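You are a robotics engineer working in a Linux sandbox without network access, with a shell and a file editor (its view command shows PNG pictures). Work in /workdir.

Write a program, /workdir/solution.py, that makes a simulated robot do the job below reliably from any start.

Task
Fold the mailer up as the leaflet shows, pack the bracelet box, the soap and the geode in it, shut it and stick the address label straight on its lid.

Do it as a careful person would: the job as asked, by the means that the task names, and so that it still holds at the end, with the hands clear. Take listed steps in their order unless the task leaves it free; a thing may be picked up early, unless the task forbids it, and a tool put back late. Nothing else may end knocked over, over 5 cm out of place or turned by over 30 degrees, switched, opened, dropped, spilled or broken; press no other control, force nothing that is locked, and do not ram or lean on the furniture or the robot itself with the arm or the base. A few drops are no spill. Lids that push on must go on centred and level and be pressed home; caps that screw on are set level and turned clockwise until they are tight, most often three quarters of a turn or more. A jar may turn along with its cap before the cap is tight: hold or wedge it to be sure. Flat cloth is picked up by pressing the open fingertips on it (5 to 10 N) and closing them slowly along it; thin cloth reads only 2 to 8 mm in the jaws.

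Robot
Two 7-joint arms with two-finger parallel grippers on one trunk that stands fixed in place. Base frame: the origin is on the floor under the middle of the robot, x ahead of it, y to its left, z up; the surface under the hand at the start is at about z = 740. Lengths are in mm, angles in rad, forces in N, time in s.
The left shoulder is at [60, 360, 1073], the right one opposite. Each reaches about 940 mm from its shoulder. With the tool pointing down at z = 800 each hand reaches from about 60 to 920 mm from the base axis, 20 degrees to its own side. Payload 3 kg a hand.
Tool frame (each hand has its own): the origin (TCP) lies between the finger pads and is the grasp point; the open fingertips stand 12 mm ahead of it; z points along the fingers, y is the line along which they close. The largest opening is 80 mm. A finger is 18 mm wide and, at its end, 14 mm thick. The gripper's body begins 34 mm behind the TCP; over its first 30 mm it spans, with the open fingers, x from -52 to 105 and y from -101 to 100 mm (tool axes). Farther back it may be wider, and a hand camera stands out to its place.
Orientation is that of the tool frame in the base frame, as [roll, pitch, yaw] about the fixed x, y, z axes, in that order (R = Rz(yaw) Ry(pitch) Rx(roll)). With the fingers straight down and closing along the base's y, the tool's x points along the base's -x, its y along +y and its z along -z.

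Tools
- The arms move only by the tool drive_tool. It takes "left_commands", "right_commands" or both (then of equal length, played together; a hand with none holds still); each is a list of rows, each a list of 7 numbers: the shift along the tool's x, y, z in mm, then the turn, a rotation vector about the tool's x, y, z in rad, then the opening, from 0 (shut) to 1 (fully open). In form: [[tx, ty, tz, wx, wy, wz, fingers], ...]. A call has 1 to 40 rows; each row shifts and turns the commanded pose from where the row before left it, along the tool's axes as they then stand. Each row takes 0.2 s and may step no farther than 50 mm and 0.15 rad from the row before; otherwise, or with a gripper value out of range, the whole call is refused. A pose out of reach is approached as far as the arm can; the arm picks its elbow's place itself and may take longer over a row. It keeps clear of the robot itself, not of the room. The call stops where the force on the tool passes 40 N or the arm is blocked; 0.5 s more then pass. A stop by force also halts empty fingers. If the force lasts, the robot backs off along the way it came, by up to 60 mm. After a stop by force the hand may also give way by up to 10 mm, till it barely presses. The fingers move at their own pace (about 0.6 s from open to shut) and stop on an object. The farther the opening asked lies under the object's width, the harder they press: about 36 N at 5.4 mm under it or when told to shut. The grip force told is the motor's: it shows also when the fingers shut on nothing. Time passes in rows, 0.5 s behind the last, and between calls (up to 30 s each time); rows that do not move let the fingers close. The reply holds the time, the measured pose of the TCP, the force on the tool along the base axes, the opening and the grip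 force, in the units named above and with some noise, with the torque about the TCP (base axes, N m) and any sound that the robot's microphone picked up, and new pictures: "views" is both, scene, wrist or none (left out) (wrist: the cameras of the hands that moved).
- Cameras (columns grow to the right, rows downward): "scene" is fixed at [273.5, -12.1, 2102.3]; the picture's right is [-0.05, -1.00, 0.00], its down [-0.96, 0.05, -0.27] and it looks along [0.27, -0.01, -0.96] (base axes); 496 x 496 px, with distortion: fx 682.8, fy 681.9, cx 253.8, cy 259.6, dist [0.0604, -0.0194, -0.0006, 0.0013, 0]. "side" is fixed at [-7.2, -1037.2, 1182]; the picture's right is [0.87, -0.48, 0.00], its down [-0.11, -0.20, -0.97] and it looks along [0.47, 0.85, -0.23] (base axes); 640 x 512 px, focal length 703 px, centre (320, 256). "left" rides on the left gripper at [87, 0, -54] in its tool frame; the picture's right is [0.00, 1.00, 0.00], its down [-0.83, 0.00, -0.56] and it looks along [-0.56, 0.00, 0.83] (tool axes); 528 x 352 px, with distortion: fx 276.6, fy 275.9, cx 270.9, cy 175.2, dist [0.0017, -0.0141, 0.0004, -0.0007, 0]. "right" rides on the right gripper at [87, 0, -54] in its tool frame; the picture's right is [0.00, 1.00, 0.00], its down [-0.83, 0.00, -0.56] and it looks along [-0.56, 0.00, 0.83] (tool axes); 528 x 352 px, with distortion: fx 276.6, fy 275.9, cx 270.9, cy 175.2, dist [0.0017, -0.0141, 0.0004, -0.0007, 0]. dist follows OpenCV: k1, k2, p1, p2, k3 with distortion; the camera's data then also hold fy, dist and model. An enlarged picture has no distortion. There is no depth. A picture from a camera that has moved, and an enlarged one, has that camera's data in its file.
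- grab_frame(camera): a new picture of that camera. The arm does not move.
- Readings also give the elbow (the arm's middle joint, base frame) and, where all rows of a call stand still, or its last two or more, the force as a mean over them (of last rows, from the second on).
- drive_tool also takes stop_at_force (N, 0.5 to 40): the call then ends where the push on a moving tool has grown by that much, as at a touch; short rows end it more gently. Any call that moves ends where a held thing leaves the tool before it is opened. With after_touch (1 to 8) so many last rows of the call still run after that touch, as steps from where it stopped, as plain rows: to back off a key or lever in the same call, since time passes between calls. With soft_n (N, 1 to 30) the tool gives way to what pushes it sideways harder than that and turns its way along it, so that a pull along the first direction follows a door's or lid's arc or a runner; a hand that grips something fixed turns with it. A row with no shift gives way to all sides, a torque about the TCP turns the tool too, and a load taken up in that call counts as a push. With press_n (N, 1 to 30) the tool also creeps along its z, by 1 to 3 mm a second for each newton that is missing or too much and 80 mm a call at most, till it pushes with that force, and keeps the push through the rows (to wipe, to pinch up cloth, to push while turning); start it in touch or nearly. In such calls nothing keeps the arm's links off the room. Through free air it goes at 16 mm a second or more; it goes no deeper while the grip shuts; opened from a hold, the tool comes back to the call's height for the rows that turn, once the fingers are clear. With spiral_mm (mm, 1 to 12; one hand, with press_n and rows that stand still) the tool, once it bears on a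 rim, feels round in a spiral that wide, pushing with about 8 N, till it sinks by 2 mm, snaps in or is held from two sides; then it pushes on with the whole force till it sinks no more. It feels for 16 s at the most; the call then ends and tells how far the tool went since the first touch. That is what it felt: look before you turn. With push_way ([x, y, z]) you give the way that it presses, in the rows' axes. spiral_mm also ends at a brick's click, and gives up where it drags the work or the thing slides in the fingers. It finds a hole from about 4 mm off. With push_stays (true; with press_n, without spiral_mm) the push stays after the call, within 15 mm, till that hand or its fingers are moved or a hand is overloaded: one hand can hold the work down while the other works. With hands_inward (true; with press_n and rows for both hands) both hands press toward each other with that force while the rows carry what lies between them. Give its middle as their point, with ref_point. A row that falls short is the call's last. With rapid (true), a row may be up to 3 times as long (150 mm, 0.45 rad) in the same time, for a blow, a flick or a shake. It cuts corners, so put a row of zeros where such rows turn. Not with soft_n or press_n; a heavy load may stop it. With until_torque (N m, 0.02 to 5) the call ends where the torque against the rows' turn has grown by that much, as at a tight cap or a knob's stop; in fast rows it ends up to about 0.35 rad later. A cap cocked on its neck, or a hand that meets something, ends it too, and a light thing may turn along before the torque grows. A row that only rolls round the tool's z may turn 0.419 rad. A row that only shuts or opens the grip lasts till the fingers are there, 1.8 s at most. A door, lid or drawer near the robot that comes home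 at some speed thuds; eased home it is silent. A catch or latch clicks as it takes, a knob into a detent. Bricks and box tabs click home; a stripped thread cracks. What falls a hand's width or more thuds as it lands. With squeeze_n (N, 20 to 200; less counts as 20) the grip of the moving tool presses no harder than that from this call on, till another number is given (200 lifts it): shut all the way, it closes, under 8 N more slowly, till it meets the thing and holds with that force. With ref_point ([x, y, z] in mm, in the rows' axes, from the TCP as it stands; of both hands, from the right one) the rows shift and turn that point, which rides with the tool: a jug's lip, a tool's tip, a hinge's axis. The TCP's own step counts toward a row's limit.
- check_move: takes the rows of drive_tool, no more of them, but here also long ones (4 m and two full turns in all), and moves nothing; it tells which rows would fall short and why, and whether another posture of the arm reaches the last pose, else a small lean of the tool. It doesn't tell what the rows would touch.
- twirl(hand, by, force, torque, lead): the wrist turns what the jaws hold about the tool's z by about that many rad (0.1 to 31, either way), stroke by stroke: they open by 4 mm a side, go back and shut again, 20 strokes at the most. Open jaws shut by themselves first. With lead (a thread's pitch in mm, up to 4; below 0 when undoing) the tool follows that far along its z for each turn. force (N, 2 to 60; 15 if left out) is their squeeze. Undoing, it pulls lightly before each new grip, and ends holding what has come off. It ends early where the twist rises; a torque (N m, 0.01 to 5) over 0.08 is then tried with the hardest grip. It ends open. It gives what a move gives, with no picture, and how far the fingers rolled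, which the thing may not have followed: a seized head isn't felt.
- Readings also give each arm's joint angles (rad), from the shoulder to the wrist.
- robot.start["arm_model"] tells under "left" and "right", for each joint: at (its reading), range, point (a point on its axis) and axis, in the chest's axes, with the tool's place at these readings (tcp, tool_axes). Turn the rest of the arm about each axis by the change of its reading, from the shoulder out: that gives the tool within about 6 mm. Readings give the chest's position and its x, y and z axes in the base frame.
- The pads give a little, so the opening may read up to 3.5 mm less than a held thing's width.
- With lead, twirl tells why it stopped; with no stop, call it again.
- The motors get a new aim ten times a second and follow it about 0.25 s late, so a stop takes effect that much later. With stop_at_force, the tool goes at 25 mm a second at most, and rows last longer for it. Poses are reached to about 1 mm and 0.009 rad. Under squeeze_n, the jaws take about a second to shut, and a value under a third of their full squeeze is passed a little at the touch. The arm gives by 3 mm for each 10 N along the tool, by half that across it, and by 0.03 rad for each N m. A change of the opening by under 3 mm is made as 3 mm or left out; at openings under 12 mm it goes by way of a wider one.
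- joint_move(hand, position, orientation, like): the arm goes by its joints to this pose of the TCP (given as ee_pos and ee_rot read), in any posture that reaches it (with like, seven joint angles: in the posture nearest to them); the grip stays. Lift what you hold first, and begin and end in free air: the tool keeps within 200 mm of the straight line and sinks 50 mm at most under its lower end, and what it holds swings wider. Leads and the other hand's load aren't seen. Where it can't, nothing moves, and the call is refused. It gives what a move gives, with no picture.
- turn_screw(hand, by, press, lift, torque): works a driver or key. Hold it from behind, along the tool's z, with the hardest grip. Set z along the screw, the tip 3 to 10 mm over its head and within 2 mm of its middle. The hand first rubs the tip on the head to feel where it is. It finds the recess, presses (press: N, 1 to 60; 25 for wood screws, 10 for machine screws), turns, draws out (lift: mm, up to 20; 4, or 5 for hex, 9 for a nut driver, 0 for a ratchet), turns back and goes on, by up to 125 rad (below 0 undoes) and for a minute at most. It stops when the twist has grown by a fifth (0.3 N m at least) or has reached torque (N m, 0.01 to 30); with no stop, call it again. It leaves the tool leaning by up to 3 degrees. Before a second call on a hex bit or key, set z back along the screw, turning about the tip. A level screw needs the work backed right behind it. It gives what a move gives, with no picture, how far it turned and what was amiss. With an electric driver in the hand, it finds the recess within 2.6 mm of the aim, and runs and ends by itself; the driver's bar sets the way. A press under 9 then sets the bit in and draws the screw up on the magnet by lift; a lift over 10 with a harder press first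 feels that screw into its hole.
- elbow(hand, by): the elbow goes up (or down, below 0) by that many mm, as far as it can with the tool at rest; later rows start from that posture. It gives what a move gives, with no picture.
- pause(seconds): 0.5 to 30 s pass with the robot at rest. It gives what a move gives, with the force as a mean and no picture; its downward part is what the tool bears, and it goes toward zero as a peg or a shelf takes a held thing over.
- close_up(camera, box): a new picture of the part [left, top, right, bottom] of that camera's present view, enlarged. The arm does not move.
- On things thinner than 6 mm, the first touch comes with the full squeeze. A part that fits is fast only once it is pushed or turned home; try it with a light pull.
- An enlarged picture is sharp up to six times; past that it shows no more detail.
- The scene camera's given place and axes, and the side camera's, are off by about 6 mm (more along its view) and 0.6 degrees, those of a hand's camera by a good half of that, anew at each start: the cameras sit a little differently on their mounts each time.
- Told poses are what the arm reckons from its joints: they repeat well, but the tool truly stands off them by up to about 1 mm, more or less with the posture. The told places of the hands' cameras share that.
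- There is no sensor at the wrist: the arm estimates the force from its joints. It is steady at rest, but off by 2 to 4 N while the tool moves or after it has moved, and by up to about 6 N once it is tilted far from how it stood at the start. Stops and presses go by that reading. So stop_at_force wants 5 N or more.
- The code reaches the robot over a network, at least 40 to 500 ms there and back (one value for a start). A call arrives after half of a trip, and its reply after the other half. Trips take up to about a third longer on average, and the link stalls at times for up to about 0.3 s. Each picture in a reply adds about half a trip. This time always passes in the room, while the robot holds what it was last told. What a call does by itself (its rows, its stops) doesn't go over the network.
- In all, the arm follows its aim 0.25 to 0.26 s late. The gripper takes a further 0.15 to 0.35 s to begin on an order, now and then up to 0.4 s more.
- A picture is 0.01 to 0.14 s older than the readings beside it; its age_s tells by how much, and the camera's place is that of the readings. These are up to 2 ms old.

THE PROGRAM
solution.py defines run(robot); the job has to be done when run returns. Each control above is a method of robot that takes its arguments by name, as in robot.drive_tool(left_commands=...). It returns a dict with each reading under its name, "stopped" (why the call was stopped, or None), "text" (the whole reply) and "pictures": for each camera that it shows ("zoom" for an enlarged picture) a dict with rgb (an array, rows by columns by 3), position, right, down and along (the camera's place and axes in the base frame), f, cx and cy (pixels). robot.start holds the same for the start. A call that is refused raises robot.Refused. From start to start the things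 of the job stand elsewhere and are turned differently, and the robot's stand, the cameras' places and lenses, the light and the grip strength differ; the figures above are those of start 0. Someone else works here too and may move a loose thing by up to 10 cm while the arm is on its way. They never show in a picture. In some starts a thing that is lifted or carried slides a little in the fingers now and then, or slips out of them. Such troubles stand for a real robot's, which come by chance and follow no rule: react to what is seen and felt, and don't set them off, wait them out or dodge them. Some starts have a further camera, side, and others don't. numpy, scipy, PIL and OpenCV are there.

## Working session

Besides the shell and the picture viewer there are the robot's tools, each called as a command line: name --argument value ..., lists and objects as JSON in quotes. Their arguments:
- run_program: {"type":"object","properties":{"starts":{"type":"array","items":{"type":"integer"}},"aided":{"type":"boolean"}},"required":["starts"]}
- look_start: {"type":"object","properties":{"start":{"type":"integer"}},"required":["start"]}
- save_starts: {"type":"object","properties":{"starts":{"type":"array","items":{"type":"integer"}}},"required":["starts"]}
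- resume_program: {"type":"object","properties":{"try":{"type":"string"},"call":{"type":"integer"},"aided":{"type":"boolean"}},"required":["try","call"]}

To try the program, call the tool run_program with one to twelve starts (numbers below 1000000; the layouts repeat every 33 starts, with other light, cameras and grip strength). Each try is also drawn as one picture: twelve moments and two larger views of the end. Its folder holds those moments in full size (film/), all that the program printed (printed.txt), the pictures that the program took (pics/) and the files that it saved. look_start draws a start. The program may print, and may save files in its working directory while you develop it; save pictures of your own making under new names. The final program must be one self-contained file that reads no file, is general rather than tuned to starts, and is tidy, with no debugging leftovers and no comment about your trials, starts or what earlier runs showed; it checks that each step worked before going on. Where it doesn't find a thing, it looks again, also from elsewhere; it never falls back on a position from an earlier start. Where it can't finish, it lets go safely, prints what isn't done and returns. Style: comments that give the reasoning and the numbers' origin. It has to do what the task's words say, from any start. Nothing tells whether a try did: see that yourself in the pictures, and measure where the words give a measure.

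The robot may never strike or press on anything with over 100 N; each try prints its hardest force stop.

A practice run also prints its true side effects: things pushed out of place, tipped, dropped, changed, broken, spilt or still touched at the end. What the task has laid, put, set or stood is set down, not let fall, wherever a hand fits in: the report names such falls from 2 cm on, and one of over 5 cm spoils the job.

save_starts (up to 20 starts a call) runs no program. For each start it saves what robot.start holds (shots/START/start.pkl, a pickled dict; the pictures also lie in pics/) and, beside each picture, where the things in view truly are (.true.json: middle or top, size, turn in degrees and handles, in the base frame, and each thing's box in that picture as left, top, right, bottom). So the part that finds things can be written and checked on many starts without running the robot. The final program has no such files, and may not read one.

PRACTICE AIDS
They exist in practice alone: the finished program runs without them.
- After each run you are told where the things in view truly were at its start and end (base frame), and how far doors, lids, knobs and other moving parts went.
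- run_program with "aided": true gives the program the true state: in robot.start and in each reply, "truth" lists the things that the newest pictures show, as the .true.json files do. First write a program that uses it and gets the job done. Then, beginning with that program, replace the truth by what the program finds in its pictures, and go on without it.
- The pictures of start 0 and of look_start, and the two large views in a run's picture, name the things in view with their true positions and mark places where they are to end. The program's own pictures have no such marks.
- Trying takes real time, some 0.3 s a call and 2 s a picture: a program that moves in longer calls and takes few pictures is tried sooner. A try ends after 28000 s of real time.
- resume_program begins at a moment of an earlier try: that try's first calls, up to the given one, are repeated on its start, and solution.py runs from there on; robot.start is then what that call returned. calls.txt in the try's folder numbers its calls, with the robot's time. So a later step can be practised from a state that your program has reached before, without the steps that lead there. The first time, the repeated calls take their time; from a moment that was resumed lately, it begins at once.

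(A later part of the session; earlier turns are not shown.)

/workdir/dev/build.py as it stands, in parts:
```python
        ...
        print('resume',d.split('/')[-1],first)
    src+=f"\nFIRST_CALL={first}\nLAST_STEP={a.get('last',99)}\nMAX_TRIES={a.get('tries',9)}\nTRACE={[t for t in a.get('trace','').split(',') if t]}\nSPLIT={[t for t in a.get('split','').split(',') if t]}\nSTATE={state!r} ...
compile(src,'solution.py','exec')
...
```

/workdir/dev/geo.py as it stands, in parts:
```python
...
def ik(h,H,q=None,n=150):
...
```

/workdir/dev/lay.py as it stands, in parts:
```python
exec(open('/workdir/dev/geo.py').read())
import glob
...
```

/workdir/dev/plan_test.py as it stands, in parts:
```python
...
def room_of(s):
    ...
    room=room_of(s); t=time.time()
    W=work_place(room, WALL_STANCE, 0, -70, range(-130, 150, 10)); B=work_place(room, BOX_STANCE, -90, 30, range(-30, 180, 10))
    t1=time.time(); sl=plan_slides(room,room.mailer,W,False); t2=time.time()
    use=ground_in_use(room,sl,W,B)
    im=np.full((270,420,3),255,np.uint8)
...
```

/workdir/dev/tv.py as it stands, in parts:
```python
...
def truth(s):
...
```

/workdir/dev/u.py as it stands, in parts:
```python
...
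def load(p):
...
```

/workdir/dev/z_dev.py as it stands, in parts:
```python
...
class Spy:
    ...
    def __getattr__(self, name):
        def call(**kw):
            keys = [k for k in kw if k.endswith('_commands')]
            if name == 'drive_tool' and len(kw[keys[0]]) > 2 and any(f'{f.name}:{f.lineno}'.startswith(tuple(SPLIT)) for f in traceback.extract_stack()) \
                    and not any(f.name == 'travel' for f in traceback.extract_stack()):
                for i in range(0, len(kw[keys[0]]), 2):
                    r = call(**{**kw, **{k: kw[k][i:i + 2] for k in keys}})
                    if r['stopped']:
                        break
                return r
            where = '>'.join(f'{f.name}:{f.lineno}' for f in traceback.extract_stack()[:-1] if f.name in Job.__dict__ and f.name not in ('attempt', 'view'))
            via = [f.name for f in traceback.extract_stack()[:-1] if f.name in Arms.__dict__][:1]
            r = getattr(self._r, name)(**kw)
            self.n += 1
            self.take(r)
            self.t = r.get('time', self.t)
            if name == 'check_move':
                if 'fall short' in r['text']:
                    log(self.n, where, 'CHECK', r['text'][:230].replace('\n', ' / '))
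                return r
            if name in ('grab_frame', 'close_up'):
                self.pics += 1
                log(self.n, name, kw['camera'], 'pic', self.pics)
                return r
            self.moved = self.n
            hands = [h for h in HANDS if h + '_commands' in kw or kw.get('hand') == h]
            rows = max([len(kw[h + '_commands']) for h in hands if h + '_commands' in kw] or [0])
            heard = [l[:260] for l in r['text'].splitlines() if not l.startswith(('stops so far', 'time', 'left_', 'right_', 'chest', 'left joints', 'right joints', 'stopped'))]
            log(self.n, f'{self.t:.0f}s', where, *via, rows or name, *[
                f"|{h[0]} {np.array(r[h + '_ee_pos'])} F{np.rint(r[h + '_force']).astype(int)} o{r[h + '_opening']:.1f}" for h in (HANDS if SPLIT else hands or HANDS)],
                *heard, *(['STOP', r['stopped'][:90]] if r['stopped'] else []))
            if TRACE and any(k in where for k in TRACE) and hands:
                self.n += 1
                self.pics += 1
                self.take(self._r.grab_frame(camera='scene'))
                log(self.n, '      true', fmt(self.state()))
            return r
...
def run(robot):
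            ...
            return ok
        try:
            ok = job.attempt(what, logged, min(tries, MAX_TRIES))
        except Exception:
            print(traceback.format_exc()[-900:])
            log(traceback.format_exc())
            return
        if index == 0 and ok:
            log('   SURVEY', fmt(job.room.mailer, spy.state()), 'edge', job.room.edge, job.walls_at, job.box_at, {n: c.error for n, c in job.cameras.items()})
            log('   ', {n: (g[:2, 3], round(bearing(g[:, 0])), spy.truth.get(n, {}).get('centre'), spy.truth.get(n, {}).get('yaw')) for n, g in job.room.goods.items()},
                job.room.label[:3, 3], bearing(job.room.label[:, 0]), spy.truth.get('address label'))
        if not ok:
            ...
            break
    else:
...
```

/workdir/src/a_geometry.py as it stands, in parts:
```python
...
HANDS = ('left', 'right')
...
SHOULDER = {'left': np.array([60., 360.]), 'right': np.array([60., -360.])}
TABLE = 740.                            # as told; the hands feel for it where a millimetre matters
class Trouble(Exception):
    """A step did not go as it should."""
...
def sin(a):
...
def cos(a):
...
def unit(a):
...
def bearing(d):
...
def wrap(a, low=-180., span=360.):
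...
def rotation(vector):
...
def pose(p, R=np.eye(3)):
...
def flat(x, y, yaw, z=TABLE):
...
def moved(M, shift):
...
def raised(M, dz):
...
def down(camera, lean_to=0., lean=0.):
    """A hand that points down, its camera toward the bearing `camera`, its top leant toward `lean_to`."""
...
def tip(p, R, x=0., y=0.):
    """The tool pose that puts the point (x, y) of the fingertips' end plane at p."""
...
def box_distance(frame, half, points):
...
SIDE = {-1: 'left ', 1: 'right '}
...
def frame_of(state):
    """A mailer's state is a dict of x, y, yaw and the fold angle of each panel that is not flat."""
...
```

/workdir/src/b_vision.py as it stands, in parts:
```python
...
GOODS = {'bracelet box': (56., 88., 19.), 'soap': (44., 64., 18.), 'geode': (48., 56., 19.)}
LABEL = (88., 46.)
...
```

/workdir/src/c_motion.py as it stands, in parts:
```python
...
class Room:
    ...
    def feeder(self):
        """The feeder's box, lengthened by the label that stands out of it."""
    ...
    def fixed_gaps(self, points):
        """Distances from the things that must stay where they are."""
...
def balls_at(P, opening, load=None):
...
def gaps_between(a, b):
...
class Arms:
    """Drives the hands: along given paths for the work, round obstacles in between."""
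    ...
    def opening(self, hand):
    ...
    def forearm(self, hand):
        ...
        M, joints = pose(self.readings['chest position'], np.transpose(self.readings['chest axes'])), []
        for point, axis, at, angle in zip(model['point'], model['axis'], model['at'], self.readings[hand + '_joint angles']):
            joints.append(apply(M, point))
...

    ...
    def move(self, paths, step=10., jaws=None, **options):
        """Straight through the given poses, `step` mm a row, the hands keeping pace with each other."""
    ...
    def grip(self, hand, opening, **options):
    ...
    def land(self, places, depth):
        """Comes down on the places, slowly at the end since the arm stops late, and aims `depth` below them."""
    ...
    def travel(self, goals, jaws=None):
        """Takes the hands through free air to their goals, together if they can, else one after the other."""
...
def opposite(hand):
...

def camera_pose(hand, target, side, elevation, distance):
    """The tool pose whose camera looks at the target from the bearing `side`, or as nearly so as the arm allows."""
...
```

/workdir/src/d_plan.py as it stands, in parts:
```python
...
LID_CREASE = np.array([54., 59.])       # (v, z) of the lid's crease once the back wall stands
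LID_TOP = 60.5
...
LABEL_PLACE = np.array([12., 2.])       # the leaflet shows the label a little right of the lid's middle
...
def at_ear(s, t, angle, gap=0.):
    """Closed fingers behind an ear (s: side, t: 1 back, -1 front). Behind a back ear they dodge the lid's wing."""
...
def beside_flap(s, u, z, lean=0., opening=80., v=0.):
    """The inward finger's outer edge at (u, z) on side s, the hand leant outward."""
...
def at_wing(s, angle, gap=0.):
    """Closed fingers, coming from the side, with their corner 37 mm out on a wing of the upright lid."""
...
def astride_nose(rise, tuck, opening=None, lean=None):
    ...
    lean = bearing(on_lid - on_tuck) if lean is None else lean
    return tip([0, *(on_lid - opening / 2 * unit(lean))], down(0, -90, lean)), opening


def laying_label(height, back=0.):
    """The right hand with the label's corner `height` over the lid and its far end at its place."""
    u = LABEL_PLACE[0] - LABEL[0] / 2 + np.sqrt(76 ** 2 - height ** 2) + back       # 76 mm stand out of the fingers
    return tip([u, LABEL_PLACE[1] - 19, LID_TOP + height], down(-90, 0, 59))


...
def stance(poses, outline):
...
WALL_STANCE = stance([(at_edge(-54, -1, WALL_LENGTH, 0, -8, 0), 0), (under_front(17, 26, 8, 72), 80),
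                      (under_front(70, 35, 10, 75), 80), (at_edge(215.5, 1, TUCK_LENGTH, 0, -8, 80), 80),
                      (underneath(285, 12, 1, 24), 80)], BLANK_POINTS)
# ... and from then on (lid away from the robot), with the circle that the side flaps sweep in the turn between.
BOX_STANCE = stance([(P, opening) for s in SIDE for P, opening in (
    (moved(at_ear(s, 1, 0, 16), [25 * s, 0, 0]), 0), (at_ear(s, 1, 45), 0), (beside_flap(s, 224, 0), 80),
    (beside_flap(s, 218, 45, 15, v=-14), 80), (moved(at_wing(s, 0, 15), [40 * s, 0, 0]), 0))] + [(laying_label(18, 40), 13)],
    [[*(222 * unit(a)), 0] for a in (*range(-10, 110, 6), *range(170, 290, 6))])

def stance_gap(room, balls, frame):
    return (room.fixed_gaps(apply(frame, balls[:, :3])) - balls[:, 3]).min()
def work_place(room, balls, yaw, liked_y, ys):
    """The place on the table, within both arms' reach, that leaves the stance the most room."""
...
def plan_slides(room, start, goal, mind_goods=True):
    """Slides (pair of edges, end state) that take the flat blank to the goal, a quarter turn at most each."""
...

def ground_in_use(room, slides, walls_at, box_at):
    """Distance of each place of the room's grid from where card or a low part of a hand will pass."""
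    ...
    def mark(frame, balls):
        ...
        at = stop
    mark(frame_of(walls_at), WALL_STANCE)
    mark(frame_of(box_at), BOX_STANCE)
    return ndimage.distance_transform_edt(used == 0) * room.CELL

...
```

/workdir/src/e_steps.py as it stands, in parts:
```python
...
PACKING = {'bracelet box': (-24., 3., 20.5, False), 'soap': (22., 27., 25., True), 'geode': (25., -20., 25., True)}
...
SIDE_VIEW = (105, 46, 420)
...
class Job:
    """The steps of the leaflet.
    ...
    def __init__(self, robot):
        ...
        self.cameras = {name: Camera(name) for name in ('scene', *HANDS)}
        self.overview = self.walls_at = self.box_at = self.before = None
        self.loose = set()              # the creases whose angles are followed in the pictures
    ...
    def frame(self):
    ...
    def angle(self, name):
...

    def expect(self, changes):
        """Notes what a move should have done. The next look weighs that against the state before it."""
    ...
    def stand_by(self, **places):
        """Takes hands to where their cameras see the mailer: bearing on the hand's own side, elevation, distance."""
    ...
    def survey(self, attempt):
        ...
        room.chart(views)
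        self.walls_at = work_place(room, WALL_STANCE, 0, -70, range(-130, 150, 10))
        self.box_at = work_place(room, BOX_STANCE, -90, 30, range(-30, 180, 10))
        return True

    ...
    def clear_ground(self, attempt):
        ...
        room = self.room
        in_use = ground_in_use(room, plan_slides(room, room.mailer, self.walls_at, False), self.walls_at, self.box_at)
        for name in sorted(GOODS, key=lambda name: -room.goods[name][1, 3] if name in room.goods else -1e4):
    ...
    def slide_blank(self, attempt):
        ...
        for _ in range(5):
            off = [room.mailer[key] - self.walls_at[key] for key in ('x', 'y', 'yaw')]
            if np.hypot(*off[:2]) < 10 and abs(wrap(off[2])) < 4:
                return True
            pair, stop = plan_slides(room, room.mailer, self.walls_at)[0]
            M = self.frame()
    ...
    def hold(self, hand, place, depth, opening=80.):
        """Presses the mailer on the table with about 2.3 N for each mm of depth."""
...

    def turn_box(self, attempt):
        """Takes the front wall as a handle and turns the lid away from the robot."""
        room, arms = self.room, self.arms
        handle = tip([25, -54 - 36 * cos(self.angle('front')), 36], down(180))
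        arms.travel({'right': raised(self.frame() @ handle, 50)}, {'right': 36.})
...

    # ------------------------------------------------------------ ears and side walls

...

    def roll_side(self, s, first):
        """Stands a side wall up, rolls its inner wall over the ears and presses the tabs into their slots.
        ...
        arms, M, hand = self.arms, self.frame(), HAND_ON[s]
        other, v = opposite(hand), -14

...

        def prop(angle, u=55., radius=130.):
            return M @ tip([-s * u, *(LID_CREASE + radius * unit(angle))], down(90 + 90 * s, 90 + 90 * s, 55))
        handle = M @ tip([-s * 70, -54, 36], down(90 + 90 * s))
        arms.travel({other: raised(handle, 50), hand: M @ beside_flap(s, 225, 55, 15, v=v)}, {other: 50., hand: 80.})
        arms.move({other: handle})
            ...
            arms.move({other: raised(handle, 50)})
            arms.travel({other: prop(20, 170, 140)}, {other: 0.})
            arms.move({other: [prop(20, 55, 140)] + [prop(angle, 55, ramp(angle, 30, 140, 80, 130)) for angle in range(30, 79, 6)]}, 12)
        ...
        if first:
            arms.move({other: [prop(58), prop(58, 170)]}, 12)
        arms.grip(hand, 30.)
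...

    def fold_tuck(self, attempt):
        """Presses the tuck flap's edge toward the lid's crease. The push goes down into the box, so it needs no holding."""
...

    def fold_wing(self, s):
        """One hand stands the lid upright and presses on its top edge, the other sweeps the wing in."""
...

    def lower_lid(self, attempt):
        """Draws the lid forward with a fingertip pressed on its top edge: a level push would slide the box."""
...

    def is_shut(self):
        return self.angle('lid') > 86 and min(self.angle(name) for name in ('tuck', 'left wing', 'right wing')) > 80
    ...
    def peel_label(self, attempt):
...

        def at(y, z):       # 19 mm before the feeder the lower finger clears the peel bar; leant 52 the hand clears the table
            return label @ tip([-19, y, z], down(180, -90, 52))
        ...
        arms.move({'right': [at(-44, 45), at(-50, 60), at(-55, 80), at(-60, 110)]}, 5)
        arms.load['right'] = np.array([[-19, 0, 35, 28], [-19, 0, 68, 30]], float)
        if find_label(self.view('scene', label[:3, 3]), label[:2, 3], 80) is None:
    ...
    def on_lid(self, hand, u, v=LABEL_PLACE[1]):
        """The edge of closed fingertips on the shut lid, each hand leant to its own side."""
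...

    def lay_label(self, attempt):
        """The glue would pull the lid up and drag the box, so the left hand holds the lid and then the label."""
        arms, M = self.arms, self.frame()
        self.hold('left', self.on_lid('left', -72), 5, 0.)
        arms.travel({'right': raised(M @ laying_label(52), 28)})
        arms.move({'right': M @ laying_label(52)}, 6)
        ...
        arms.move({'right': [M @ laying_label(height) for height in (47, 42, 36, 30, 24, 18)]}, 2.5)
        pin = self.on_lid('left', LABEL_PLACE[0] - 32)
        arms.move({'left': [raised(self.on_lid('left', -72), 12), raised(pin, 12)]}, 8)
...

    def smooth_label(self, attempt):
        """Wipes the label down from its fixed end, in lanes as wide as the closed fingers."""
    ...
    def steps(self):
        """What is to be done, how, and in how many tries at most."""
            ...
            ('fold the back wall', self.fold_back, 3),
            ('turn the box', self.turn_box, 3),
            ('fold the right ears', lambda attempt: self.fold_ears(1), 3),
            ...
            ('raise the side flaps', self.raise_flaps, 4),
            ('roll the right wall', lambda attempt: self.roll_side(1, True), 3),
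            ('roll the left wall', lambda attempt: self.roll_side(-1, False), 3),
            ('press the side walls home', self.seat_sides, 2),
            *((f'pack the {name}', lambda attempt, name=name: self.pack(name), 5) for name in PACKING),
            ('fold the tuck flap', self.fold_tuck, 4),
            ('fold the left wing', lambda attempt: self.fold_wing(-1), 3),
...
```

```bash
cd /workdir && cat > dev/dry.py <<'EOF'
"""Kinematic dry run of the whole job on saved layouts: dry.py S... (no physics, no pictures)"""
import sys
__name__='x'
exec(open('/workdir/dev/plan_test.py').read())
import importlib.util, traceback
sp=importlib.util.spec_from_file_location('geo','/workdir/dev/geo.py'); geo=importlib.util.module_from_spec(sp); sp.loader.exec_module(geo)
def reach(h,P):
    d=P[:3,3]-207*P[:3,2]-np.r_[SHOULDER[h],1073.2]; ax=d@P[:3,2]
    return np.hypot(ax,np.sqrt(max(d@d-ax*ax,0))-88)
class Fake:
    Refused=Exception
    def __init__(s,start):
        s.start=start; s.P={h:pose(start[h+'_ee_pos'],Rotation.from_euler('xyz',start[h+'_ee_rot']).as_matrix()) for h in HANDS}
        s.o={h:80. for h in HANDS}; s.q={h:start[h+'_joint angles'] for h in HANDS}; s.worst=0; s.minx=1e3; s.width=3.; s.t=0; s.feeder=1e3; s.hh=1e3; s.low=1e3
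    def roll(s,kw):
        out={}
        for h in HANDS:
            if h+'_commands' in kw:
                P=s.P[h]; out[h]=[]
                for r in kw[h+'_commands']:
                    P=P@pose(r[:3],rotation(np.degrees(r[3:6]))); out[h].append((P,r[6]*80))
        return out
    def check_move(s,**kw):
        return {'text':'fall short' if any(reach(h,P)>719 for h,t in s.roll(kw).items() for P,_ in t) else ''}
    def drive_tool(s,**kw):
        tr=s.roll(kw); n=len(next(iter(tr.values()))); s.t+=.2*n+.7
        B={h:np.array([balls_at(*e) for e in tr[h]]) if h in tr else np.array([balls_at(s.P[h],s.o[h])]*n) for h in HANDS}
        s.hh=min(s.hh,gaps_between(B['left'],B['right']).min())
        for h,t in tr.items():
            s.worst=max(s.worst,max(reach(h,P) for P,_ in t)); s.minx=min(s.minx,min((P[:3,3]-207*P[:3,2])[0] for P,_ in t))
            s.feeder=min(s.feeder,(job.room.fixed_gaps(B[h][...,:3])-B[h][...,3]).min()); s.low=min(s.low,(B[h][:,6:,2]-B[h][:,6:,3]).min()-TABLE)
            s.P[h],o=t[-1]; s.o[h]=o if o>0 else (s.width if h=='left' else 3.)
            s.q[h]=geo.ik(h,s.P[h],s.q[h],25)[0]
        return s.pause()
    def pause(s,seconds=0):
        s.t+=seconds
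        r={'text':'','stopped':None}
        for h in HANDS: r.update({h+'_ee_pos':s.P[h][:3,3],h+'_ee_rot':Rotation.from_matrix(s.P[h][:3,:3]).as_euler('xyz'),h+'_opening':s.o[h],h+'_joint angles':s.q[h],h+'_force':[0,0,0]})
        return r
class Dry(Job):
    def view(s,*a,**k): return None
    def look(s,hands=HANDS,held=False,**k):
        s.stand_by(**dict.fromkeys(hands,SIDE_VIEW)); s.before=None; return []
    def take(s,name,packing):
        s.robot.width=GOODS[name][0]; return Job.take(s,name,packing)
    def put(s,*a):
        Job.put(s,*a); s.robot.width=3.
def measure_good(view,name,near,floor=TABLE):
    return job.room.goods[name] if name in job.room.goods else job.frame()@flat(*((-44,3,0) if name[0]=='b' else (*PACKING[name][:2],90)),3)
def find_label(*a): return None
Dry.seek_label=lambda s:(s.arms.travel({'right':camera_pose('right',s.room.label[:3,3],bearing(s.room.label[:,0])+200,68,240)},{'right':80.}),s.room.label)[1]
Arms.feel=lambda s,places:(s.land(places,0),dict.fromkeys(places,0.))[1]
for S in map(int,sys.argv[1:]):
    st=pickle.load(open(f'/workdir/shots/{S}/start.pkl','rb')); fake=Fake(st); job=Dry(fake); job.room=job.arms.room=room=room_of(S)
    job.walls_at=work_place(room, WALL_STANCE, 0, -70, range(-130, 150, 10)); job.box_at=work_place(room, BOX_STANCE, -90, 30, range(-30, 180, 10))
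    out=[]; t0=time.time()
    for i,(what,step,tries) in enumerate(job.steps()):
        if i==0: continue
        fake.worst,fake.minx,fake.feeder,fake.hh,fake.low=0,1e3,1e3,1e3,1e3
        try: step(0)
        except Trouble as t: out.append(f'{i}:TROUBLE({t} @{[f.name+":"+str(f.lineno) for f in traceback.extract_tb(t.__traceback__) if f.name in Job.__dict__][-1]})'); job.arms.load=dict.fromkeys(HANDS)
        out+=[f'{i}:{k}={v:.0f}' for k,v,bad in (('reach',fake.worst,fake.worst>712),('minx',fake.minx,fake.minx<250),('fixed',fake.feeder,fake.feeder<8 and i!=21),('hh',fake.hh,fake.hh<2),('low',fake.low,fake.low<2)) if bad]
    print(S,'edge',room.edge,'W',[int(job.walls_at[k]) for k in 'xy'],'B',[int(job.box_at[k]) for k in 'xy'],f't={fake.t:.0f} cpu={time.time()-t0:.0f}',*out,flush=True)
EOF
(timeout 560 python3 dev/dry.py 0 1 2 3 4 5 6 7 8 9 > /tmp/d0.txt 2>&1 &) ; timeout 560 python3 dev/dry.py 10 11 12 13 14 15 16 17 18 19 > /tmp/d1.txt 2>&1; sleep 15; cat /tmp/d0.txt /tmp/d1.txt | cut -c1-420
```

```text
0 edge 435.0 W [560, 30] B [520, 60] t=928 cpu=9
1 edge 445.0 W [520, -10] B [590, 140] t=860 cpu=10 16:TROUBLE(no clear way for the right hand @fold_tuck:545) 17:reach=715 20:TROUBLE(no clear way for the right hand @shut_lid:598) 22:TROUBLE(no clear way for the right hand @lay_label:664)
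2 edge 500.0 W [575, -50] B [575, 70] t=862 cpu=10 21:TROUBLE(no clear way for the right hand @peel_label:643)
3 edge 400.0 W [525, -70] B [525, 30] t=876 cpu=10 21:TROUBLE(no clear way for the right hand @peel_label:643)
4 edge 260.0 W [470, 10] B [470, 130] t=902 cpu=9
5 edge 345.0 W [500, -60] B [510, 30] t=915 cpu=10
6 edge 400.0 W [525, 90] B [475, 170] t=914 cpu=10
7 edge 390.0 W [520, -70] B [520, 60] t=910 cpu=10
8 edge 450.0 W [575, 60] B [575, 170] t=768 cpu=7 16:TROUBLE(no clear way for the right hand @fold_tuck:545) 17:TROUBLE(no clear way for the right hand @hold:287) 20:TROUBLE(no clear way for the right hand @shut_lid:598) 22:TROUBLE(no clear way for the right hand @lay_label:664)
9 edge 395.0 W [520, 140] B [470, 170] t=913 cpu=9
10 edge 450.0 W [545, -40] B [525, 100] t=906 cpu=9
11 edge 450.0 W [565, 50] B [525, 120] t=905 cpu=9 9:fixed=3 10:fixed=-10 17:fixed=-7
12 edge 340.0 W [510, -70] B [500, 30] t=922 cpu=11
13 edge 495.0 W [570, -10] B [570, 100] t=899 cpu=10
14 edge 435.0 W [580, 30] B [590, 120] t=863 cpu=10 10:fixed=-27 16:reach=713 20:TROUBLE(no clear way for the right hand @shut_lid:598) 22:TROUBLE(no clear way for the right hand @lay_label:664)
15 edge 340.0 W [520, -40] B [520, 80] t=882 cpu=10
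16 edge 450.0 W [565, 50] B [545, 110] t=920 cpu=10
17 edge 495.0 W [570, -70] B [570, 80] t=907 cpu=10
18 edge 395.0 W [520, 50] B [470, 80] t=936 cpu=15
19 edge 385.0 W [520, -70] B [520, 40] t=919 cpu=9
```

```bash
cd /workdir && python3 - <<'EOF'
import re
s=open('dev/dry.py').read()
s=s.replace("s.feeder=min(s.feeder,(job.room.fixed_gaps(B[h][...,:3])-B[h][...,3]).min()); s.low","g=(job.room.fixed_gaps(B[h][...,:3])-B[h][...,3]); gf=(box_distance(*job.room.feeder(),B[h][...,:3])-B[h][...,3]).min()\n            if g.min()<s.feeder: s.feeder=g.min(); s.why=h[0]+('F' if gf<g.min()+.1 else 'C')+str(g.argmin()%g.shape[1])+'@'+[f.name+':'+str(f.lineno) for f in traceback.extract_stack() if f.name in Job.__dict__][0]\n            s.low")
s=s.replace("('fixed',fake.feeder,","('fixed '+getattr(fake,'why',''),fake.feeder,")
s=s.replace("print(S,'edge',room.edge,","print(S,'edge',room.edge,'lab',room.label[:2,3].astype(int),int(bearing(room.label[:,0])),")
open('dev/dry.py','w').write(s)
EOF
python3 dev/dry.py 11 14 2 3 8 1| cut -c1-400
```

```text
11 edge 450.0 lab [ 495 -317] -6 W [565, 50] B [525, 120] t=905 cpu=9 9:fixed rF6@raise_flaps:431=3 10:fixed rF6@roll_side:470=-10 17:fixed lC31@fold_wing:567=-7
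14 edge 435.0 lab [ 412 -292] 13 W [580, 30] B [590, 120] t=863 cpu=9 10:fixed lC21@roll_side:487=-27 16:reach=713 20:TROUBLE(no clear way for the right hand @shut_lid:598) 22:TROUBLE(no clear way for the right hand @lay_label:664)
2 edge 500.0 lab [ 732 -325] 29 W [575, -50] B [575, 70] t=862 cpu=9 21:TROUBLE(no clear way for the right hand @peel_label:643)
3 edge 400.0 lab [ 691 -420] 37 W [525, -70] B [525, 30] t=876 cpu=8 21:TROUBLE(no clear way for the right hand @peel_label:643)
8 edge 450.0 lab [ 522 -299] -12 W [575, 60] B [575, 170] t=768 cpu=6 16:TROUBLE(no clear way for the right hand @fold_tuck:545) 17:TROUBLE(no clear way for the right hand @hold:287) 20:TROUBLE(no clear way for the right hand @shut_lid:598) 22:TROUBLE(no clear way for the right hand @lay_label:664)
1 edge 445.0 lab [ 671 -230] -31 W [520, -10] B [590, 140] t=860 cpu=8 16:TROUBLE(no clear way for the right hand @fold_tuck:545) 17:reach=715 20:TROUBLE(no clear way for the right hand @shut_lid:598) 22:TROUBLE(no clear way for the right hand @lay_label:664)
```

```bash
cd /workdir && cat > /tmp/t.py <<'EOF'
import sys; sys.argv=['x']
exec(open('/workdir/dev/dry.py').read())
for s in range(20):
    tr=truth(s); l=tr['address label']; L=flat(*l['centre'][:2],wrap(l['yaw']+90,-90,180),815)
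    def at(y,z,lean=52,sk=0): return L@pose([-19,-28,0],rotation([0,0,-sk]))@tip([0,y+28,z],down(180,-90,lean))
    print(s,L[:2,3].astype(int),int(bearing(L[:,0])),[int(reach('right',P)) for P in (at(-85,14),at(-62,5),at(-30,10),at(-60,110),at(-62,5,52,10),at(-62,5,52,20),at(-62,5,45))])
EOF
python3 /tmp/t.py
```

```text
0 [ 613 -336] -2 [498, 491, 480, 480, 456, 422, 481]
1 [ 671 -230] -31 [403, 415, 429, 397, 395, 382, 417]
2 [ 732 -325] 29 [739, 723, 701, 718, 692, 658, 706]
3 [ 691 -420] 37 [755, 737, 709, 733, 711, 681, 716]
4 [ 394 -357] 10 [374, 359, 336, 350, 330, 298, 340]
5 [ 607 -365] 0 [514, 505, 491, 496, 470, 436, 494]
6 [ 523 -281] -1 [399, 393, 383, 380, 359, 326, 383]
7 [ 480 -433] -28 [332, 328, 320, 312, 295, 264, 319]
8 [ 522 -299] -12 [358, 355, 350, 340, 322, 292, 348]
9 [ 578 -220] 9 [476, 469, 458, 458, 434, 401, 459]
10 [ 742 -193] -39 [449, 466, 487, 447, 454, 448, 470]
11 [ 495 -317] -6 [369, 362, 351, 349, 328, 296, 352]
12 [ 597 -401] 9 [561, 548, 529, 541, 515, 480, 533]
13 [ 699 -288] -22 [473, 478, 483, 464, 449, 425, 477]
14 [ 412 -292] 13 [365, 352, 332, 342, 321, 288, 336]
15 [ 591 -388] 31 [632, 614, 588, 609, 587, 556, 594]
16 [ 648 -287] 7 [552, 544, 531, 534, 509, 474, 533]
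17 [ 752 -299] 6 [649, 642, 630, 633, 606, 571, 632]
18 [ 558 -315] 0 [449, 441, 429, 430, 407, 373, 430]
19 [ 688 -344] 17 [651, 639, 620, 632, 605, 570, 624]
```

```bash
cd /workdir && python3 - <<'EOF'
s=open('src/d_plan.py').read()
s=s.replace('''    return tip([0, *(on_lid - opening / 2 * unit(lean))], down(0, -90, lean)), opening


def laying_label(height, back=0.):
    """The right hand with the label's corner `height` over the lid and its far end at its place."""
    u = LABEL_PLACE[0] - LABEL[0] / 2 + np.sqrt(76 ** 2 - height ** 2) + back       # 76 mm stand out of the fingers
    return tip([u, LABEL_PLACE[1] - 19, LID_TOP + height], down(-90, 0, 59))
''','''    return tip([0, *(on_lid - opening / 2 * unit(lean))], down(180, -90, lean)), opening


def propping_lid(angle, u=55., radius=130.):
    """The left hand's closed fingers behind the open lid, at an angle and radius about its crease."""
    return tip([-u, *(LID_CREASE + radius * unit(angle))], down(180, 180, 55))


def at_label(skew, back, z):
    """In the label's frame: the right hand at its near right corner, turned `skew` from its length toward the robot.

    19 mm before the feeder the lower finger clears the peel bar; leant 52 degrees the hand clears the table."""
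    return tip([*([-19, -30] + back * unit(-90 - skew)), z], down(180 - skew, -90 - skew, 52))


def laying_label(skew, height, back=0.):
    """The right hand with the label's corner `height` over the lid and its far end at its place."""
    free = np.array([76, -42]) @ unit(-skew)        # how far the label stands out of the fingers
    corner = LABEL_PLACE + [32, -19] + (np.sqrt(free ** 2 - height ** 2) - free + back) * unit(-skew)
    return tip([*corner, LID_TOP + height], down(-90 - skew, -skew, 59))
''')
a=s.index('# ... and from then on'); b=s.index('def stance_gap')
s=s[:a]+'''# ... while the ears and side walls are (lid away from the robot), with the circle that the flaps sweep in the turn to there ...
SIDE_STANCE = stance([(P, opening) for s in SIDE for P, opening in (
    (moved(at_ear(s, 1, 0, 16), [25 * s, 0, 0]), 0), (at_ear(s, 1, 45), 0), (beside_flap(s, 224, 0), 80),
    (beside_flap(s, 225, 52, 15, v=-14), 80))] + [(propping_lid(20, 170, 140), 0)],
    [[*(222 * unit(a)), 0] for a in (*range(-10, 110, 6), *range(170, 290, 6))])
# ... and while the box is packed, shut and labelled.
LID_STANCE = stance([(moved(at_wing(s, 0, 15), [40 * s, 0, 0]), 0) for s in SIDE] + [(laying_label(0, 18, 60), 13)],
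                    [[135 * s, v, 0] for s in SIDE for v in (-75, 110)])


'''+s[b:]
s=s.replace('''def ground_in_use(room, slides, walls_at, box_at):''','''def work_places(room):
    """Where the walls, the sides and the lid are folded. The feeder and the room's other things decide."""
    return {'walls': work_place(room, WALL_STANCE, 0, -70, range(-130, 150, 10)),
            'sides': work_place(room, SIDE_STANCE, -90, 30, range(-30, 210, 10)),
            'lid': work_place(room, LID_STANCE, -90, 30, range(-30, 130, 10))}


def ground_in_use(room, slides, places):''')
s=s.replace('''    mark(frame_of(walls_at), WALL_STANCE)
    mark(frame_of(box_at), BOX_STANCE)
''','''    for place, balls in zip(places.values(), (WALL_STANCE, SIDE_STANCE, LID_STANCE)):
        mark(frame_of(place), balls)
''')
open('src/d_plan.py','w').write(s)

s=open('src/c_motion.py').read()
s=s.replace('''def camera_pose(''','''def reach_left(hand, P):
    """How much farther the arm could stretch at this pose.

    Its wrist gets 720 mm from the shoulder and lies 207 mm behind the tool's origin, 88 mm off the tool's axis."""
    arm = P[:3, 3] - 207 * P[:3, 2] - [*SHOULDER[hand], 1073]
    return 720 - np.hypot(arm @ P[:3, 2], np.linalg.norm(np.cross(arm, P[:3, 2])) - 88)


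def camera_pose(''')
open('src/c_motion.py','w').write(s)

s=open('src/e_steps.py').read()
s=s.replace("self.overview = self.walls_at = self.box_at = self.before = None","self.overview = self.places = self.before = self.skew = None")
s=s.replace('''        self.walls_at = work_place(room, WALL_STANCE, 0, -70, range(-130, 150, 10))
        self.box_at = work_place(room, BOX_STANCE, -90, 30, range(-30, 180, 10))
''','''        self.places = work_places(room)
''')
s=s.replace("ground_in_use(room, plan_slides(room, room.mailer, self.walls_at, False), self.walls_at, self.box_at)","ground_in_use(room, plan_slides(room, room.mailer, self.places['walls'], False), self.places)")
s=s.replace('''            off = [room.mailer[key] - self.walls_at[key] for key in ('x', 'y', 'yaw')]
            if np.hypot(*off[:2]) < 10 and abs(wrap(off[2])) < 4:
                return True
            pair, stop = plan_slides(room, room.mailer, self.walls_at)[0]''','''            if self.is_at('walls', 10, 4):
                return True
            pair, stop = plan_slides(room, room.mailer, self.places['walls'])[0]''')
a=s.index('    def turn_box'); b=s.index('    # ------------------------------------------------------------ ears and side walls')
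s=s[:a]+'''    def move_box(self, place):
        """Takes the front wall as a handle and draws the box to a work place, its lid away from the robot."""
        room, arms = self.room, self.arms
        if self.is_at(place, 25, 8):
            return True
        handle = tip([25, -54 - 36 * cos(self.angle('front')), 36], down(180))
        arms.travel({'right': raised(self.frame() @ handle, 50)}, {'right': 36.})
        arms.move({'right': self.frame() @ handle}, 8)
        arms.grip('right', 0., squeeze_n=30)
        if arms.opening('right') < 1:
            raise Trouble('the front wall is not in the jaws')
        start, goal = room.mailer, self.places[place]
        self.expect(goal)
        turns = np.linspace(start['yaw'], goal['yaw'], int(abs(start['yaw'] - goal['yaw']) / 3) + 2)
        arms.move({'right': [flat(goal['x'], goal['y'], yaw) @ handle for yaw in turns]}, 12)
        arms.grip('right', 32.)
        arms.move({'right': raised(arms.aim['right'], 50)})
        self.look()
        return self.is_at(place, 25, 8)

'''+s[b:]
s=s.replace('''    def expect(self, changes):''','''    def is_at(self, place, distance, turn):
        x, y, yaw = (self.room.mailer[key] - value for key, value in self.places[place].items())
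        return np.hypot(x, y) < distance and abs(wrap(yaw)) < turn

    def expect(self, changes):''')
s=s.replace("('turn the box', self.turn_box, 3),","('turn the box', lambda attempt: self.move_box('sides'), 3),")
s=s.replace("""            ('press the side walls home', self.seat_sides, 2),
""","""            ('press the side walls home', self.seat_sides, 2),
            ('draw the box to the middle', lambda attempt: self.move_box('lid'), 3),
""")
s=s.replace('''
        def prop(angle, u=55., radius=130.):
            return M @ tip([-s * u, *(LID_CREASE + radius * unit(angle))], down(90 + 90 * s, 90 + 90 * s, 55))
''','''
        def prop(*place):
            return M @ propping_lid(*place)
''')
s=s.replace("def roll_side(self, s, first):","def roll_side(self, s):").replace("other, v = opposite(hand), -14","other, v, first = opposite(hand), -14, s > 0")
s=s.replace("self.roll_side(1, True)","self.roll_side(1)").replace("self.roll_side(-1, False)","self.roll_side(-1)")
# lid steps with the left hand
a=s.index('    def fold_tuck'); b=s.index('    def fold_wing')
s=s[:a]+s[a:b].replace("'right'","'left'").replace('down(0)','down(180)')+s[b:]
a=s.index('    def lower_lid'); b=s.index('    def is_shut')
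s=s[:a]+s[a:b].replace("'right'","'left'").replace('down(0)','down(180)')+s[b:]
a=s.index('        def at(y, z):       # 19 mm'); b=s.index("        arms.load['right'] = np.array")
s=s[:a]+'''        self.skew = next((skew for skew in range(0, 40, 5) if reach_left('right', label @ at_label(skew, 55, 14)) > 15), 40)

        def at(back, z):
            return label @ at_label(self.skew, back, z)
        arms.travel({'right': at(55, 14)}, {'right': 24.})
        arms.move({'right': [at(32, 5), at(-2, 3)]}, 6)
        arms.move({'right': at(-1, 7)}, 2, {'right': 14.})
        arms.move({'right': at(0, 10)}, 2, {'right': 0.}, squeeze_n=20)
        arms.move({'right': [at(4, 18), at(8, 30)]}, 3)
        arms.move({'right': [at(14, 45), at(20, 60), at(25, 80), at(30, 110)]}, 5)
'''+s[b:]
a=s.index('    def lay_label'); b=s.index('    def smooth_label')
t=s[a:b].replace("M @ laying_label(","at(").replace("""        self.hold('left', self.on_lid('left', -72), 5, 0.)""","""
        def at(*place):
            return M @ laying_label(self.skew, *place)
        self.hold('left', self.on_lid('left', -72), 5, 0.)""").replace("self.on_lid('left', LABEL_PLACE[0] - 32)","self.on_lid('left', *(LABEL_PLACE + [-32, 20 * sin(self.skew)]))")
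s=s[:a]+t+s[b:]
open('src/e_steps.py','w').write(s)

s=open('dev/dry.py').read()
s=s.replace("job.walls_at=work_place(room, WALL_STANCE, 0, -70, range(-130, 150, 10)); job.box_at=work_place(room, BOX_STANCE, -90, 30, range(-30, 180, 10))","job.places=work_places(room)")
s=s.replace("'W',[int(job.walls_at[k]) for k in 'xy'],'B',[int(job.box_at[k]) for k in 'xy']","*[[int(p[k]) for k in 'xy'] for p in job.places.values()],'sk',job.skew").replace("i!=21","'peel' not in what")
open('dev/dry.py','w').write(s)
s=open('dev/z_dev.py').read()
s=s.replace("job.walls_at, job.box_at","job.places")
open('dev/z_dev.py','w').write(s)
s=open('dev/plan_test.py').read()
s=s.replace("W=work_place(room, WALL_STANCE, 0, -70, range(-130, 150, 10)); B=work_place(room, BOX_STANCE, -90, 30, range(-30, 180, 10))","PL=work_places(room); W,B=PL['walls'],PL['sides']").replace("ground_in_use(room,sl,W,B)","ground_in_use(room,sl,PL)").replace('BOX_STANCE','SIDE_STANCE')
open('dev/plan_test.py','w').write(s)
EOF
cat > dev/dryall.sh <<'EOF'
#!/bin/bash
cd /workdir; python3 dev/dry.py 0 1 2 3 4 5 6 7 8 9 > /tmp/d0.txt 2>&1 &
python3 dev/dry.py 10 11 12 13 14 15 16 17 18 19 > /tmp/d1.txt 2>&1; wait; cat /tmp/d0.txt /tmp/d1.txt | cut -c1-420
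EOF
chmod +x dev/dryall.sh; dev/dryall.sh
```

```text
0 edge 435.0 lab [ 613 -336] -2 [560, 30] [520, 60] [560, 50] sk 0 t=951 cpu=9
1 edge 445.0 lab [ 671 -230] -31 [520, -10] [570, 160] [520, 100] sk 0 t=950 cpu=9
2 edge 500.0 lab [ 732 -325] 29 [575, -50] [575, 70] [575, 40] sk 15 t=908 cpu=9
3 edge 400.0 lab [ 691 -420] 37 [525, -70] [525, 30] [525, 30] sk 20 t=899 cpu=9
4 edge 260.0 lab [ 394 -357] 10 [470, 10] [470, 130] [500, 50] sk 0 t=923 cpu=9
5 edge 345.0 lab [ 607 -365] 0 [500, -60] [510, 30] [520, 30] sk 0 t=916 cpu=9
6 edge 400.0 lab [ 523 -281] -1 [525, 90] [475, 200] [525, 110] sk 0 t=936 cpu=9
7 edge 390.0 lab [ 480 -433] -28 [520, -70] [520, 70] [520, 30] sk 0 t=932 cpu=9
8 edge 450.0 lab [ 522 -299] -12 [575, 60] [585, 190] [575, 80] sk 0 t=916 cpu=6
9 edge 395.0 lab [ 578 -220] 9 [520, 140] [470, 170] [540, -30] sk 0 t=939 cpu=9 19:fixed rF22@fold_wing:569=-31 23:fixed rF15@lay_label:672=-1 24:fixed rF22@smooth_label:691=0
10 edge 450.0 lab [ 742 -193] -39 [545, -40] [525, 100] [535, 30] sk 0 t=927 cpu=9
11 edge 450.0 lab [ 495 -317] -6 [565, 50] [585, 160] [575, 60] sk 0 t=928 cpu=9
12 edge 340.0 lab [ 597 -401] 9 [510, -70] [500, 30] [520, 30] sk 0 t=922 cpu=9
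13 edge 495.0 lab [ 699 -288] -22 [570, -10] [570, 110] [570, 90] sk 0 t=903 cpu=9
14 edge 435.0 lab [ 412 -292] 13 [580, 30] [590, 120] [610, 30] sk 0 t=943 cpu=9 10:fixed lC21@roll_side:487=-27
15 edge 340.0 lab [ 591 -388] 31 [520, -40] [520, 80] [520, 30] sk 0 t=911 cpu=9
16 edge 450.0 lab [ 648 -287] 7 [565, 50] [545, 110] [565, 100] sk 0 t=921 cpu=9
17 edge 495.0 lab [ 752 -299] 6 [570, -70] [570, 80] [570, 30] sk 0 t=930 cpu=9
18 edge 395.0 lab [ 558 -315] 0 [520, 50] [470, 80] [520, 80] sk 0 t=957 cpu=15
19 edge 385.0 lab [ 688 -344] 17 [520, -70] [520, 40] [520, 30] sk 0 t=920 cpu=9
```

```bash
cd /workdir && python3 - <<'EOF'
s=open('src/d_plan.py').read()
s=s.replace("propping_lid(20, 170, 140)","propping_lid(20, 125, 140)")
s=s.replace('''LID_STANCE = stance([(moved(at_wing(s, 0, 15), [40 * s, 0, 0]), 0) for s in SIDE] + [(laying_label(0, 18, 60), 13)],
''','''LID_STANCE = stance([(moved(at_wing(s, angle, 15), [u * s, 0, 0]), 0) for s in SIDE for angle in (0, 80) for u in (0, 45)]
                    + [(laying_label(0, 18, back), 13) for back in (0, 50)],
''')
open('src/d_plan.py','w').write(s)
s=open('src/e_steps.py').read()
s=s.replace("prop(20, 170, 140)","prop(20, 125, 140)").replace("prop(58, 170)","prop(58, 150)")
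open('src/e_steps.py','w').write(s)
EOF
python3 dev/dry.py 9 14 11 1 8| cut -c1-300
python3 dev/build.py tries=2
```

```text
9 edge 395.0 lab [ 578 -220] 9 [520, 140] [470, 170] [470, 120] sk 0 t=938 cpu=9 19:fixed rF22@fold_wing:567=0
14 edge 435.0 lab [ 412 -292] 13 [580, 30] [580, 160] [600, 50] sk 0 t=939 cpu=9 10:fixed lC21@roll_side:487=-22
11 edge 450.0 lab [ 495 -317] -6 [565, 50] [575, 160] [565, 60] sk 0 t=926 cpu=9
1 edge 445.0 lab [ 671 -230] -31 [520, -10] [570, 160] [520, 100] sk 0 t=949 cpu=9
8 edge 450.0 lab [ 522 -299] -12 [575, 60] [585, 190] [575, 70] sk 0 t=915 cpu=6
```

```bash
cd /workdir && sed -i 's/range(-30, 130, 10))}/range(-30, 210, 10))}/' src/d_plan.py && python3 dev/dry.py 9 | cut -c1-300; python3 dev/build.py tries=2
```

```text
9 edge 395.0 lab [ 578 -220] 9 [520, 140] [470, 170] [520, 180] sk 0 t=935 cpu=9
```

run_program --starts '[14,3]' --aided true

```text
start 14: the program ran to its end; ended at 381 s after 224 calls; force stops 2, the hardest at 57 N; side effects: none; picture: runs/069_start14/film.png
truly, at the start (base frame, mm): mailer middle [532.0, 33.0, 741.0], turned -125.0 degrees; bracelet box middle [426.0, 318.0, 749.0], turned -32.0 degrees; mailer inside top [535.0, 31.0, 743.0], turned -125.0 degrees; soap middle [699.0, 266.0, 749.0], turned 179.0 degrees; geode middle [547.0, 364.0, 749.0], turned -111.0 degrees; address label middle [412.0, -292.0, 815.0], turned -77.0 degrees; mailer right back ear middle [533.0, -106.0, 741.0], turned to 0.0 degrees (shut 90.0, open 0.0); mailer right outer wall middle [461.0, -67.0, 741.0], turned to -0.0 degrees (shut 90.0, open 0.0); mailer right wall top middle [442.0, -93.0, 741.0], turned to 0.0 degrees (shut 90.0, open 0.0); mailer right inner wall middle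 [424.0, -119.0, 741.0], turned to 0.0 degrees (shut 90.0, open 0.0); mailer back wall middle [600.0, -15.0, 741.0], turned to -0.0 degrees (shut 90.0, open 0.0); mailer right lid wing middle [607.0, -146.0, 741.0], turned to 0.0 degrees (shut 90.0, open 0.0); mailer right front ear middle [400.0, -12.0, 741.0], turned to -0.0 degrees (shut 90.0, open 0.0); label feeder middle [470.0, -278.0, 777.0], turned -77.0 degrees; mailer lid middle [666.0, -62.0, 741.0], turned to -0.0 degrees (shut 90.0, open 0.0); mailer left front ear middle [531.0, 173.0, 741.0], turned to -0.0 degrees (shut 90.0, open 0.0)
truly, at the end (base frame, mm): mailer middle [524.0, 69.0, 772.0], turned 4.0 degrees; bracelet box middle [563.0, 605.0, 749.0], turned -90.0 degrees; mailer inside top [524.0, 73.0, 771.0], turned 4.0 degrees; soap middle [760.0, 402.0, 749.0], turned 180.0 degrees; geode middle [635.0, 469.0, 749.0], turned -175.0 degrees; address label middle [412.0, -292.0, 815.0], turned -77.0 degrees; mailer left front ear middle [413.0, 26.0, 828.0], turned to -0.8 degrees (shut 90.0, open 0.0); mailer front wall middle [526.0, 36.0, 829.0], turned to 80.0 degrees (shut 90.0, open 0.0); mailer left outer wall middle [402.0, 59.0, 772.0], turned to 0.1 degrees (shut 90.0, open 0.0); mailer left wall top middle [369.0, 57.0, 772.0], turned to -0.0 degrees (shut 90.0, open 0.0); mailer left lid wing middle [409.0, 215.0, 754.0], turned to 0.1 degrees (shut 90.0, open 0.0); mailer left inner wall middle [338.0, 54.0, 772.0], turned to -0.0 degrees (shut 90.0, open 0.0); mailer lid middle [512.0, 223.0, 754.0], turned to 1.1 degrees (shut 90.0, open 0.0); mailer right front ear middle [640.0, 43.0, 828.0], turned to -0.8 degrees (shut 90.0, open 0.0); mailer tuck flap middle [506.0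, 298.0, 751.0], turned to -28.3 degrees (shut 90.0, open 0.0); mailer left back ear middle [405.0, 132.0, 745.0], turned to 0.2 degrees (shut 90.0, open 0.0)
truly, parts that move: mailer right back ear turns from 90 (shut) to 0 (open) degrees: 0 at the start, 0 to 0.1 on the way, 0.1 at the end; mailer right outer wall turns from 90 (shut) to 0 (open) degrees: -0 at the start, -0 to -0 on the way, 0 at the end; mailer right wall top turns from 90 (shut) to 0 (open) degrees: 0 at the start, 0 to 0 on the way, 0 at the end; mailer right inner wall turns from 90 (shut) to 0 (open) degrees: 0 at the start, 0 to 0 on the way, 0 at the end; mailer back wall turns from 90 (shut) to 0 (open) degrees: -0 at the start, -0 to 84.4 on the way, 51.3 at the end; mailer right lid wing turns from 90 (shut) to 0 (open) degrees: 0 at the start, 0 to 0 on the way, 0 at the end; mailer right front ear turns from 90 (shut) to 0 (open) degrees: -0 at the start, -7.9 to 0.1 on the way, -0.8 at the end; mailer lid turns from 90 (shut) to 0 (open) degrees: -0 at the start, -0.3 to 6.1 on the way, 1.1 at the end
clear the ground: the soap is not in the jaws
fold the back wall: stopped in row 6 (right hand): the force on the tool passed its limit at 42 N (the readings are from after the stop); the commanded pose is now the measured one
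fold the back wall: stopped in row 31 (left hand): the force on the tool passed its limit at 57 N (the readings are from after the stop); the commanded pose is now the measured one
FAILED at 5 fold the back wall
224 calls, 380 s, real 313 s

start 3: the program ran to its end; ended at 151 s after 101 calls; force stops 2, the hardest at 42 N; side effects: none; picture: runs/069_start3/film.png
truly, at the start (base frame, mm): mailer middle [609.0, -110.0, 742.0], turned 108.0 degrees; bracelet box middle [742.0, 90.0, 749.0], turned -124.0 degrees; mailer inside top [606.0, -111.0, 743.0], turned 108.0 degrees; soap middle [738.0, 262.0, 749.0], turned 123.0 degrees; geode middle [556.0, 249.0, 749.0], turned 148.0 degrees; address label middle [691.0, -420.0, 815.0], turned -53.0 degrees; mailer left lid wing middle [483.0, -258.0, 742.0], turned to -0.0 degrees (shut 90.0, open 0.0); mailer left back ear middle [566.0, -243.0, 742.0], turned to -0.0 degrees (shut 90.0, open 0.0); mailer lid middle [453.0, -160.0, 742.0], turned to -0.0 degrees (shut 90.0, open 0.0); mailer tuck flap middle [378.0, -183.0, 741.0], turned to 0.0 degrees (shut 90.0, open 0.0); mailer back wall middle [530.0, -135.0, 742.0], turned to -0.0 degrees (shut 90.0, open 0.0); mailer right inner wall middle [553.0, 68.0, 742.0], turned to -0.0 degrees (shut 90.0, open 0.0); mailer left outer wall middle [646.0, -227.0, 742.0], turned to -0.0 degrees (shut 90.0, open 0.0); mailer left wall top middle [656.0, -258.0, 742.0], turned to -0.0 degrees (shut 90.0, open 0.0); mailer left inner wall middle [666.0, -288.0, 742.0], turned to -0.0 degrees (shut 90.0, open 0.0); mailer right wall top middle [563.0, 37.0, 742.0], turned to -0.0 degrees (shut 90.0, open 0.0)
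truly, at the end (base frame, mm): mailer middle [611.0, -100.0, 742.0], turned 35.0 degrees; bracelet box middle [803.0, 380.0, 749.0], turned -90.0 degrees; mailer inside top [608.0, -97.0, 743.0], turned 35.0 degrees; soap middle [738.0, 262.0, 749.0], turned 123.0 degrees; geode middle [635.0, 315.0, 749.0], turned -15.0 degrees; address label middle [691.0, -420.0, 815.0], turned -53.0 degrees; mailer left front ear middle [565.0, -232.0, 742.0], turned to 1.3 degrees (shut 90.0, open 0.0); mailer right lid wing middle [600.0, 94.0, 742.0], turned to 0.0 degrees (shut 90.0, open 0.0); mailer left outer wall middle [511.0, -171.0, 742.0], turned to 0.0 degrees (shut 90.0, open 0.0); mailer left wall top middle [484.0, -189.0, 742.0], turned to 0.3 degrees (shut 90.0, open 0.0); mailer tuck flap middle [471.0, 98.0, 742.0], turned to -0.0 degrees (shut 90.0, open 0.0); mailer left inner wall middle [458.0, -208.0, 742.0], turned to 0.1 degrees (shut 90.0, open 0.0); mailer lid middle [516.0, 34.0, 742.0], turned to 0.0 degrees (shut 90.0, open 0.0); mailer front wall middle [658.0, -168.0, 742.0], turned to -0.0 degrees (shut 90.0, open 0.0); mailer right back ear middle [656.0, 32.0, 742.0], turned to 0.4 degrees (shut 90.0, open 0.0); mailer left back ear middle [471.0, -99.0, 742.0], turned to 0.9 degrees (shut 90.0, open 0.0)
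truly, parts that move: mailer left lid wing turns from 90 (shut) to 0 (open) degrees: -0 at the start, -0 to 1.4 on the way, 1.3 at the end; mailer left back ear turns from 90 (shut) to 0 (open) degrees: -0 at the start, -0 to 0.9 on the way, 0.9 at the end; mailer lid turns from 90 (shut) to 0 (open) degrees: -0 at the start, -0 to -0 on the way, 0 at the end; mailer tuck flap turns from 90 (shut) to 0 (open) degrees: 0 at the start, 0 to 0 on the way, -0 at the end; mailer back wall turns from 90 (shut) to 0 (open) degrees: -0 at the start, -0 to -0 on the way, 0 at the end; mailer right inner wall turns from 90 (shut) to 0 (open) degrees: -0 at the start, -0 to -0 on the way, 0 at the end; mailer left outer wall turns from 90 (shut) to 0 (open) degrees: -0 at the start, -0 to 0.7 on the way, 0 at the end; mailer left wall top turns from 90 (shut) to 0 (open) degrees: -0 at the start, -0 to 0.3 on the way, 0.3 at the end
slide the blank into place: stopped in row 12 (left hand): the force on the tool passed its limit at 42 N (the readings are from after the stop); the commanded pose is now the measured one
slide the blank into place: stopped in row 5 (left hand): the force on the tool passed its limit at 40 N (the readings are from after the stop); the commanded pose is now the measured one
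FAILED at 2 slide the blank into place
101 calls, 151 s, real 112 s
```

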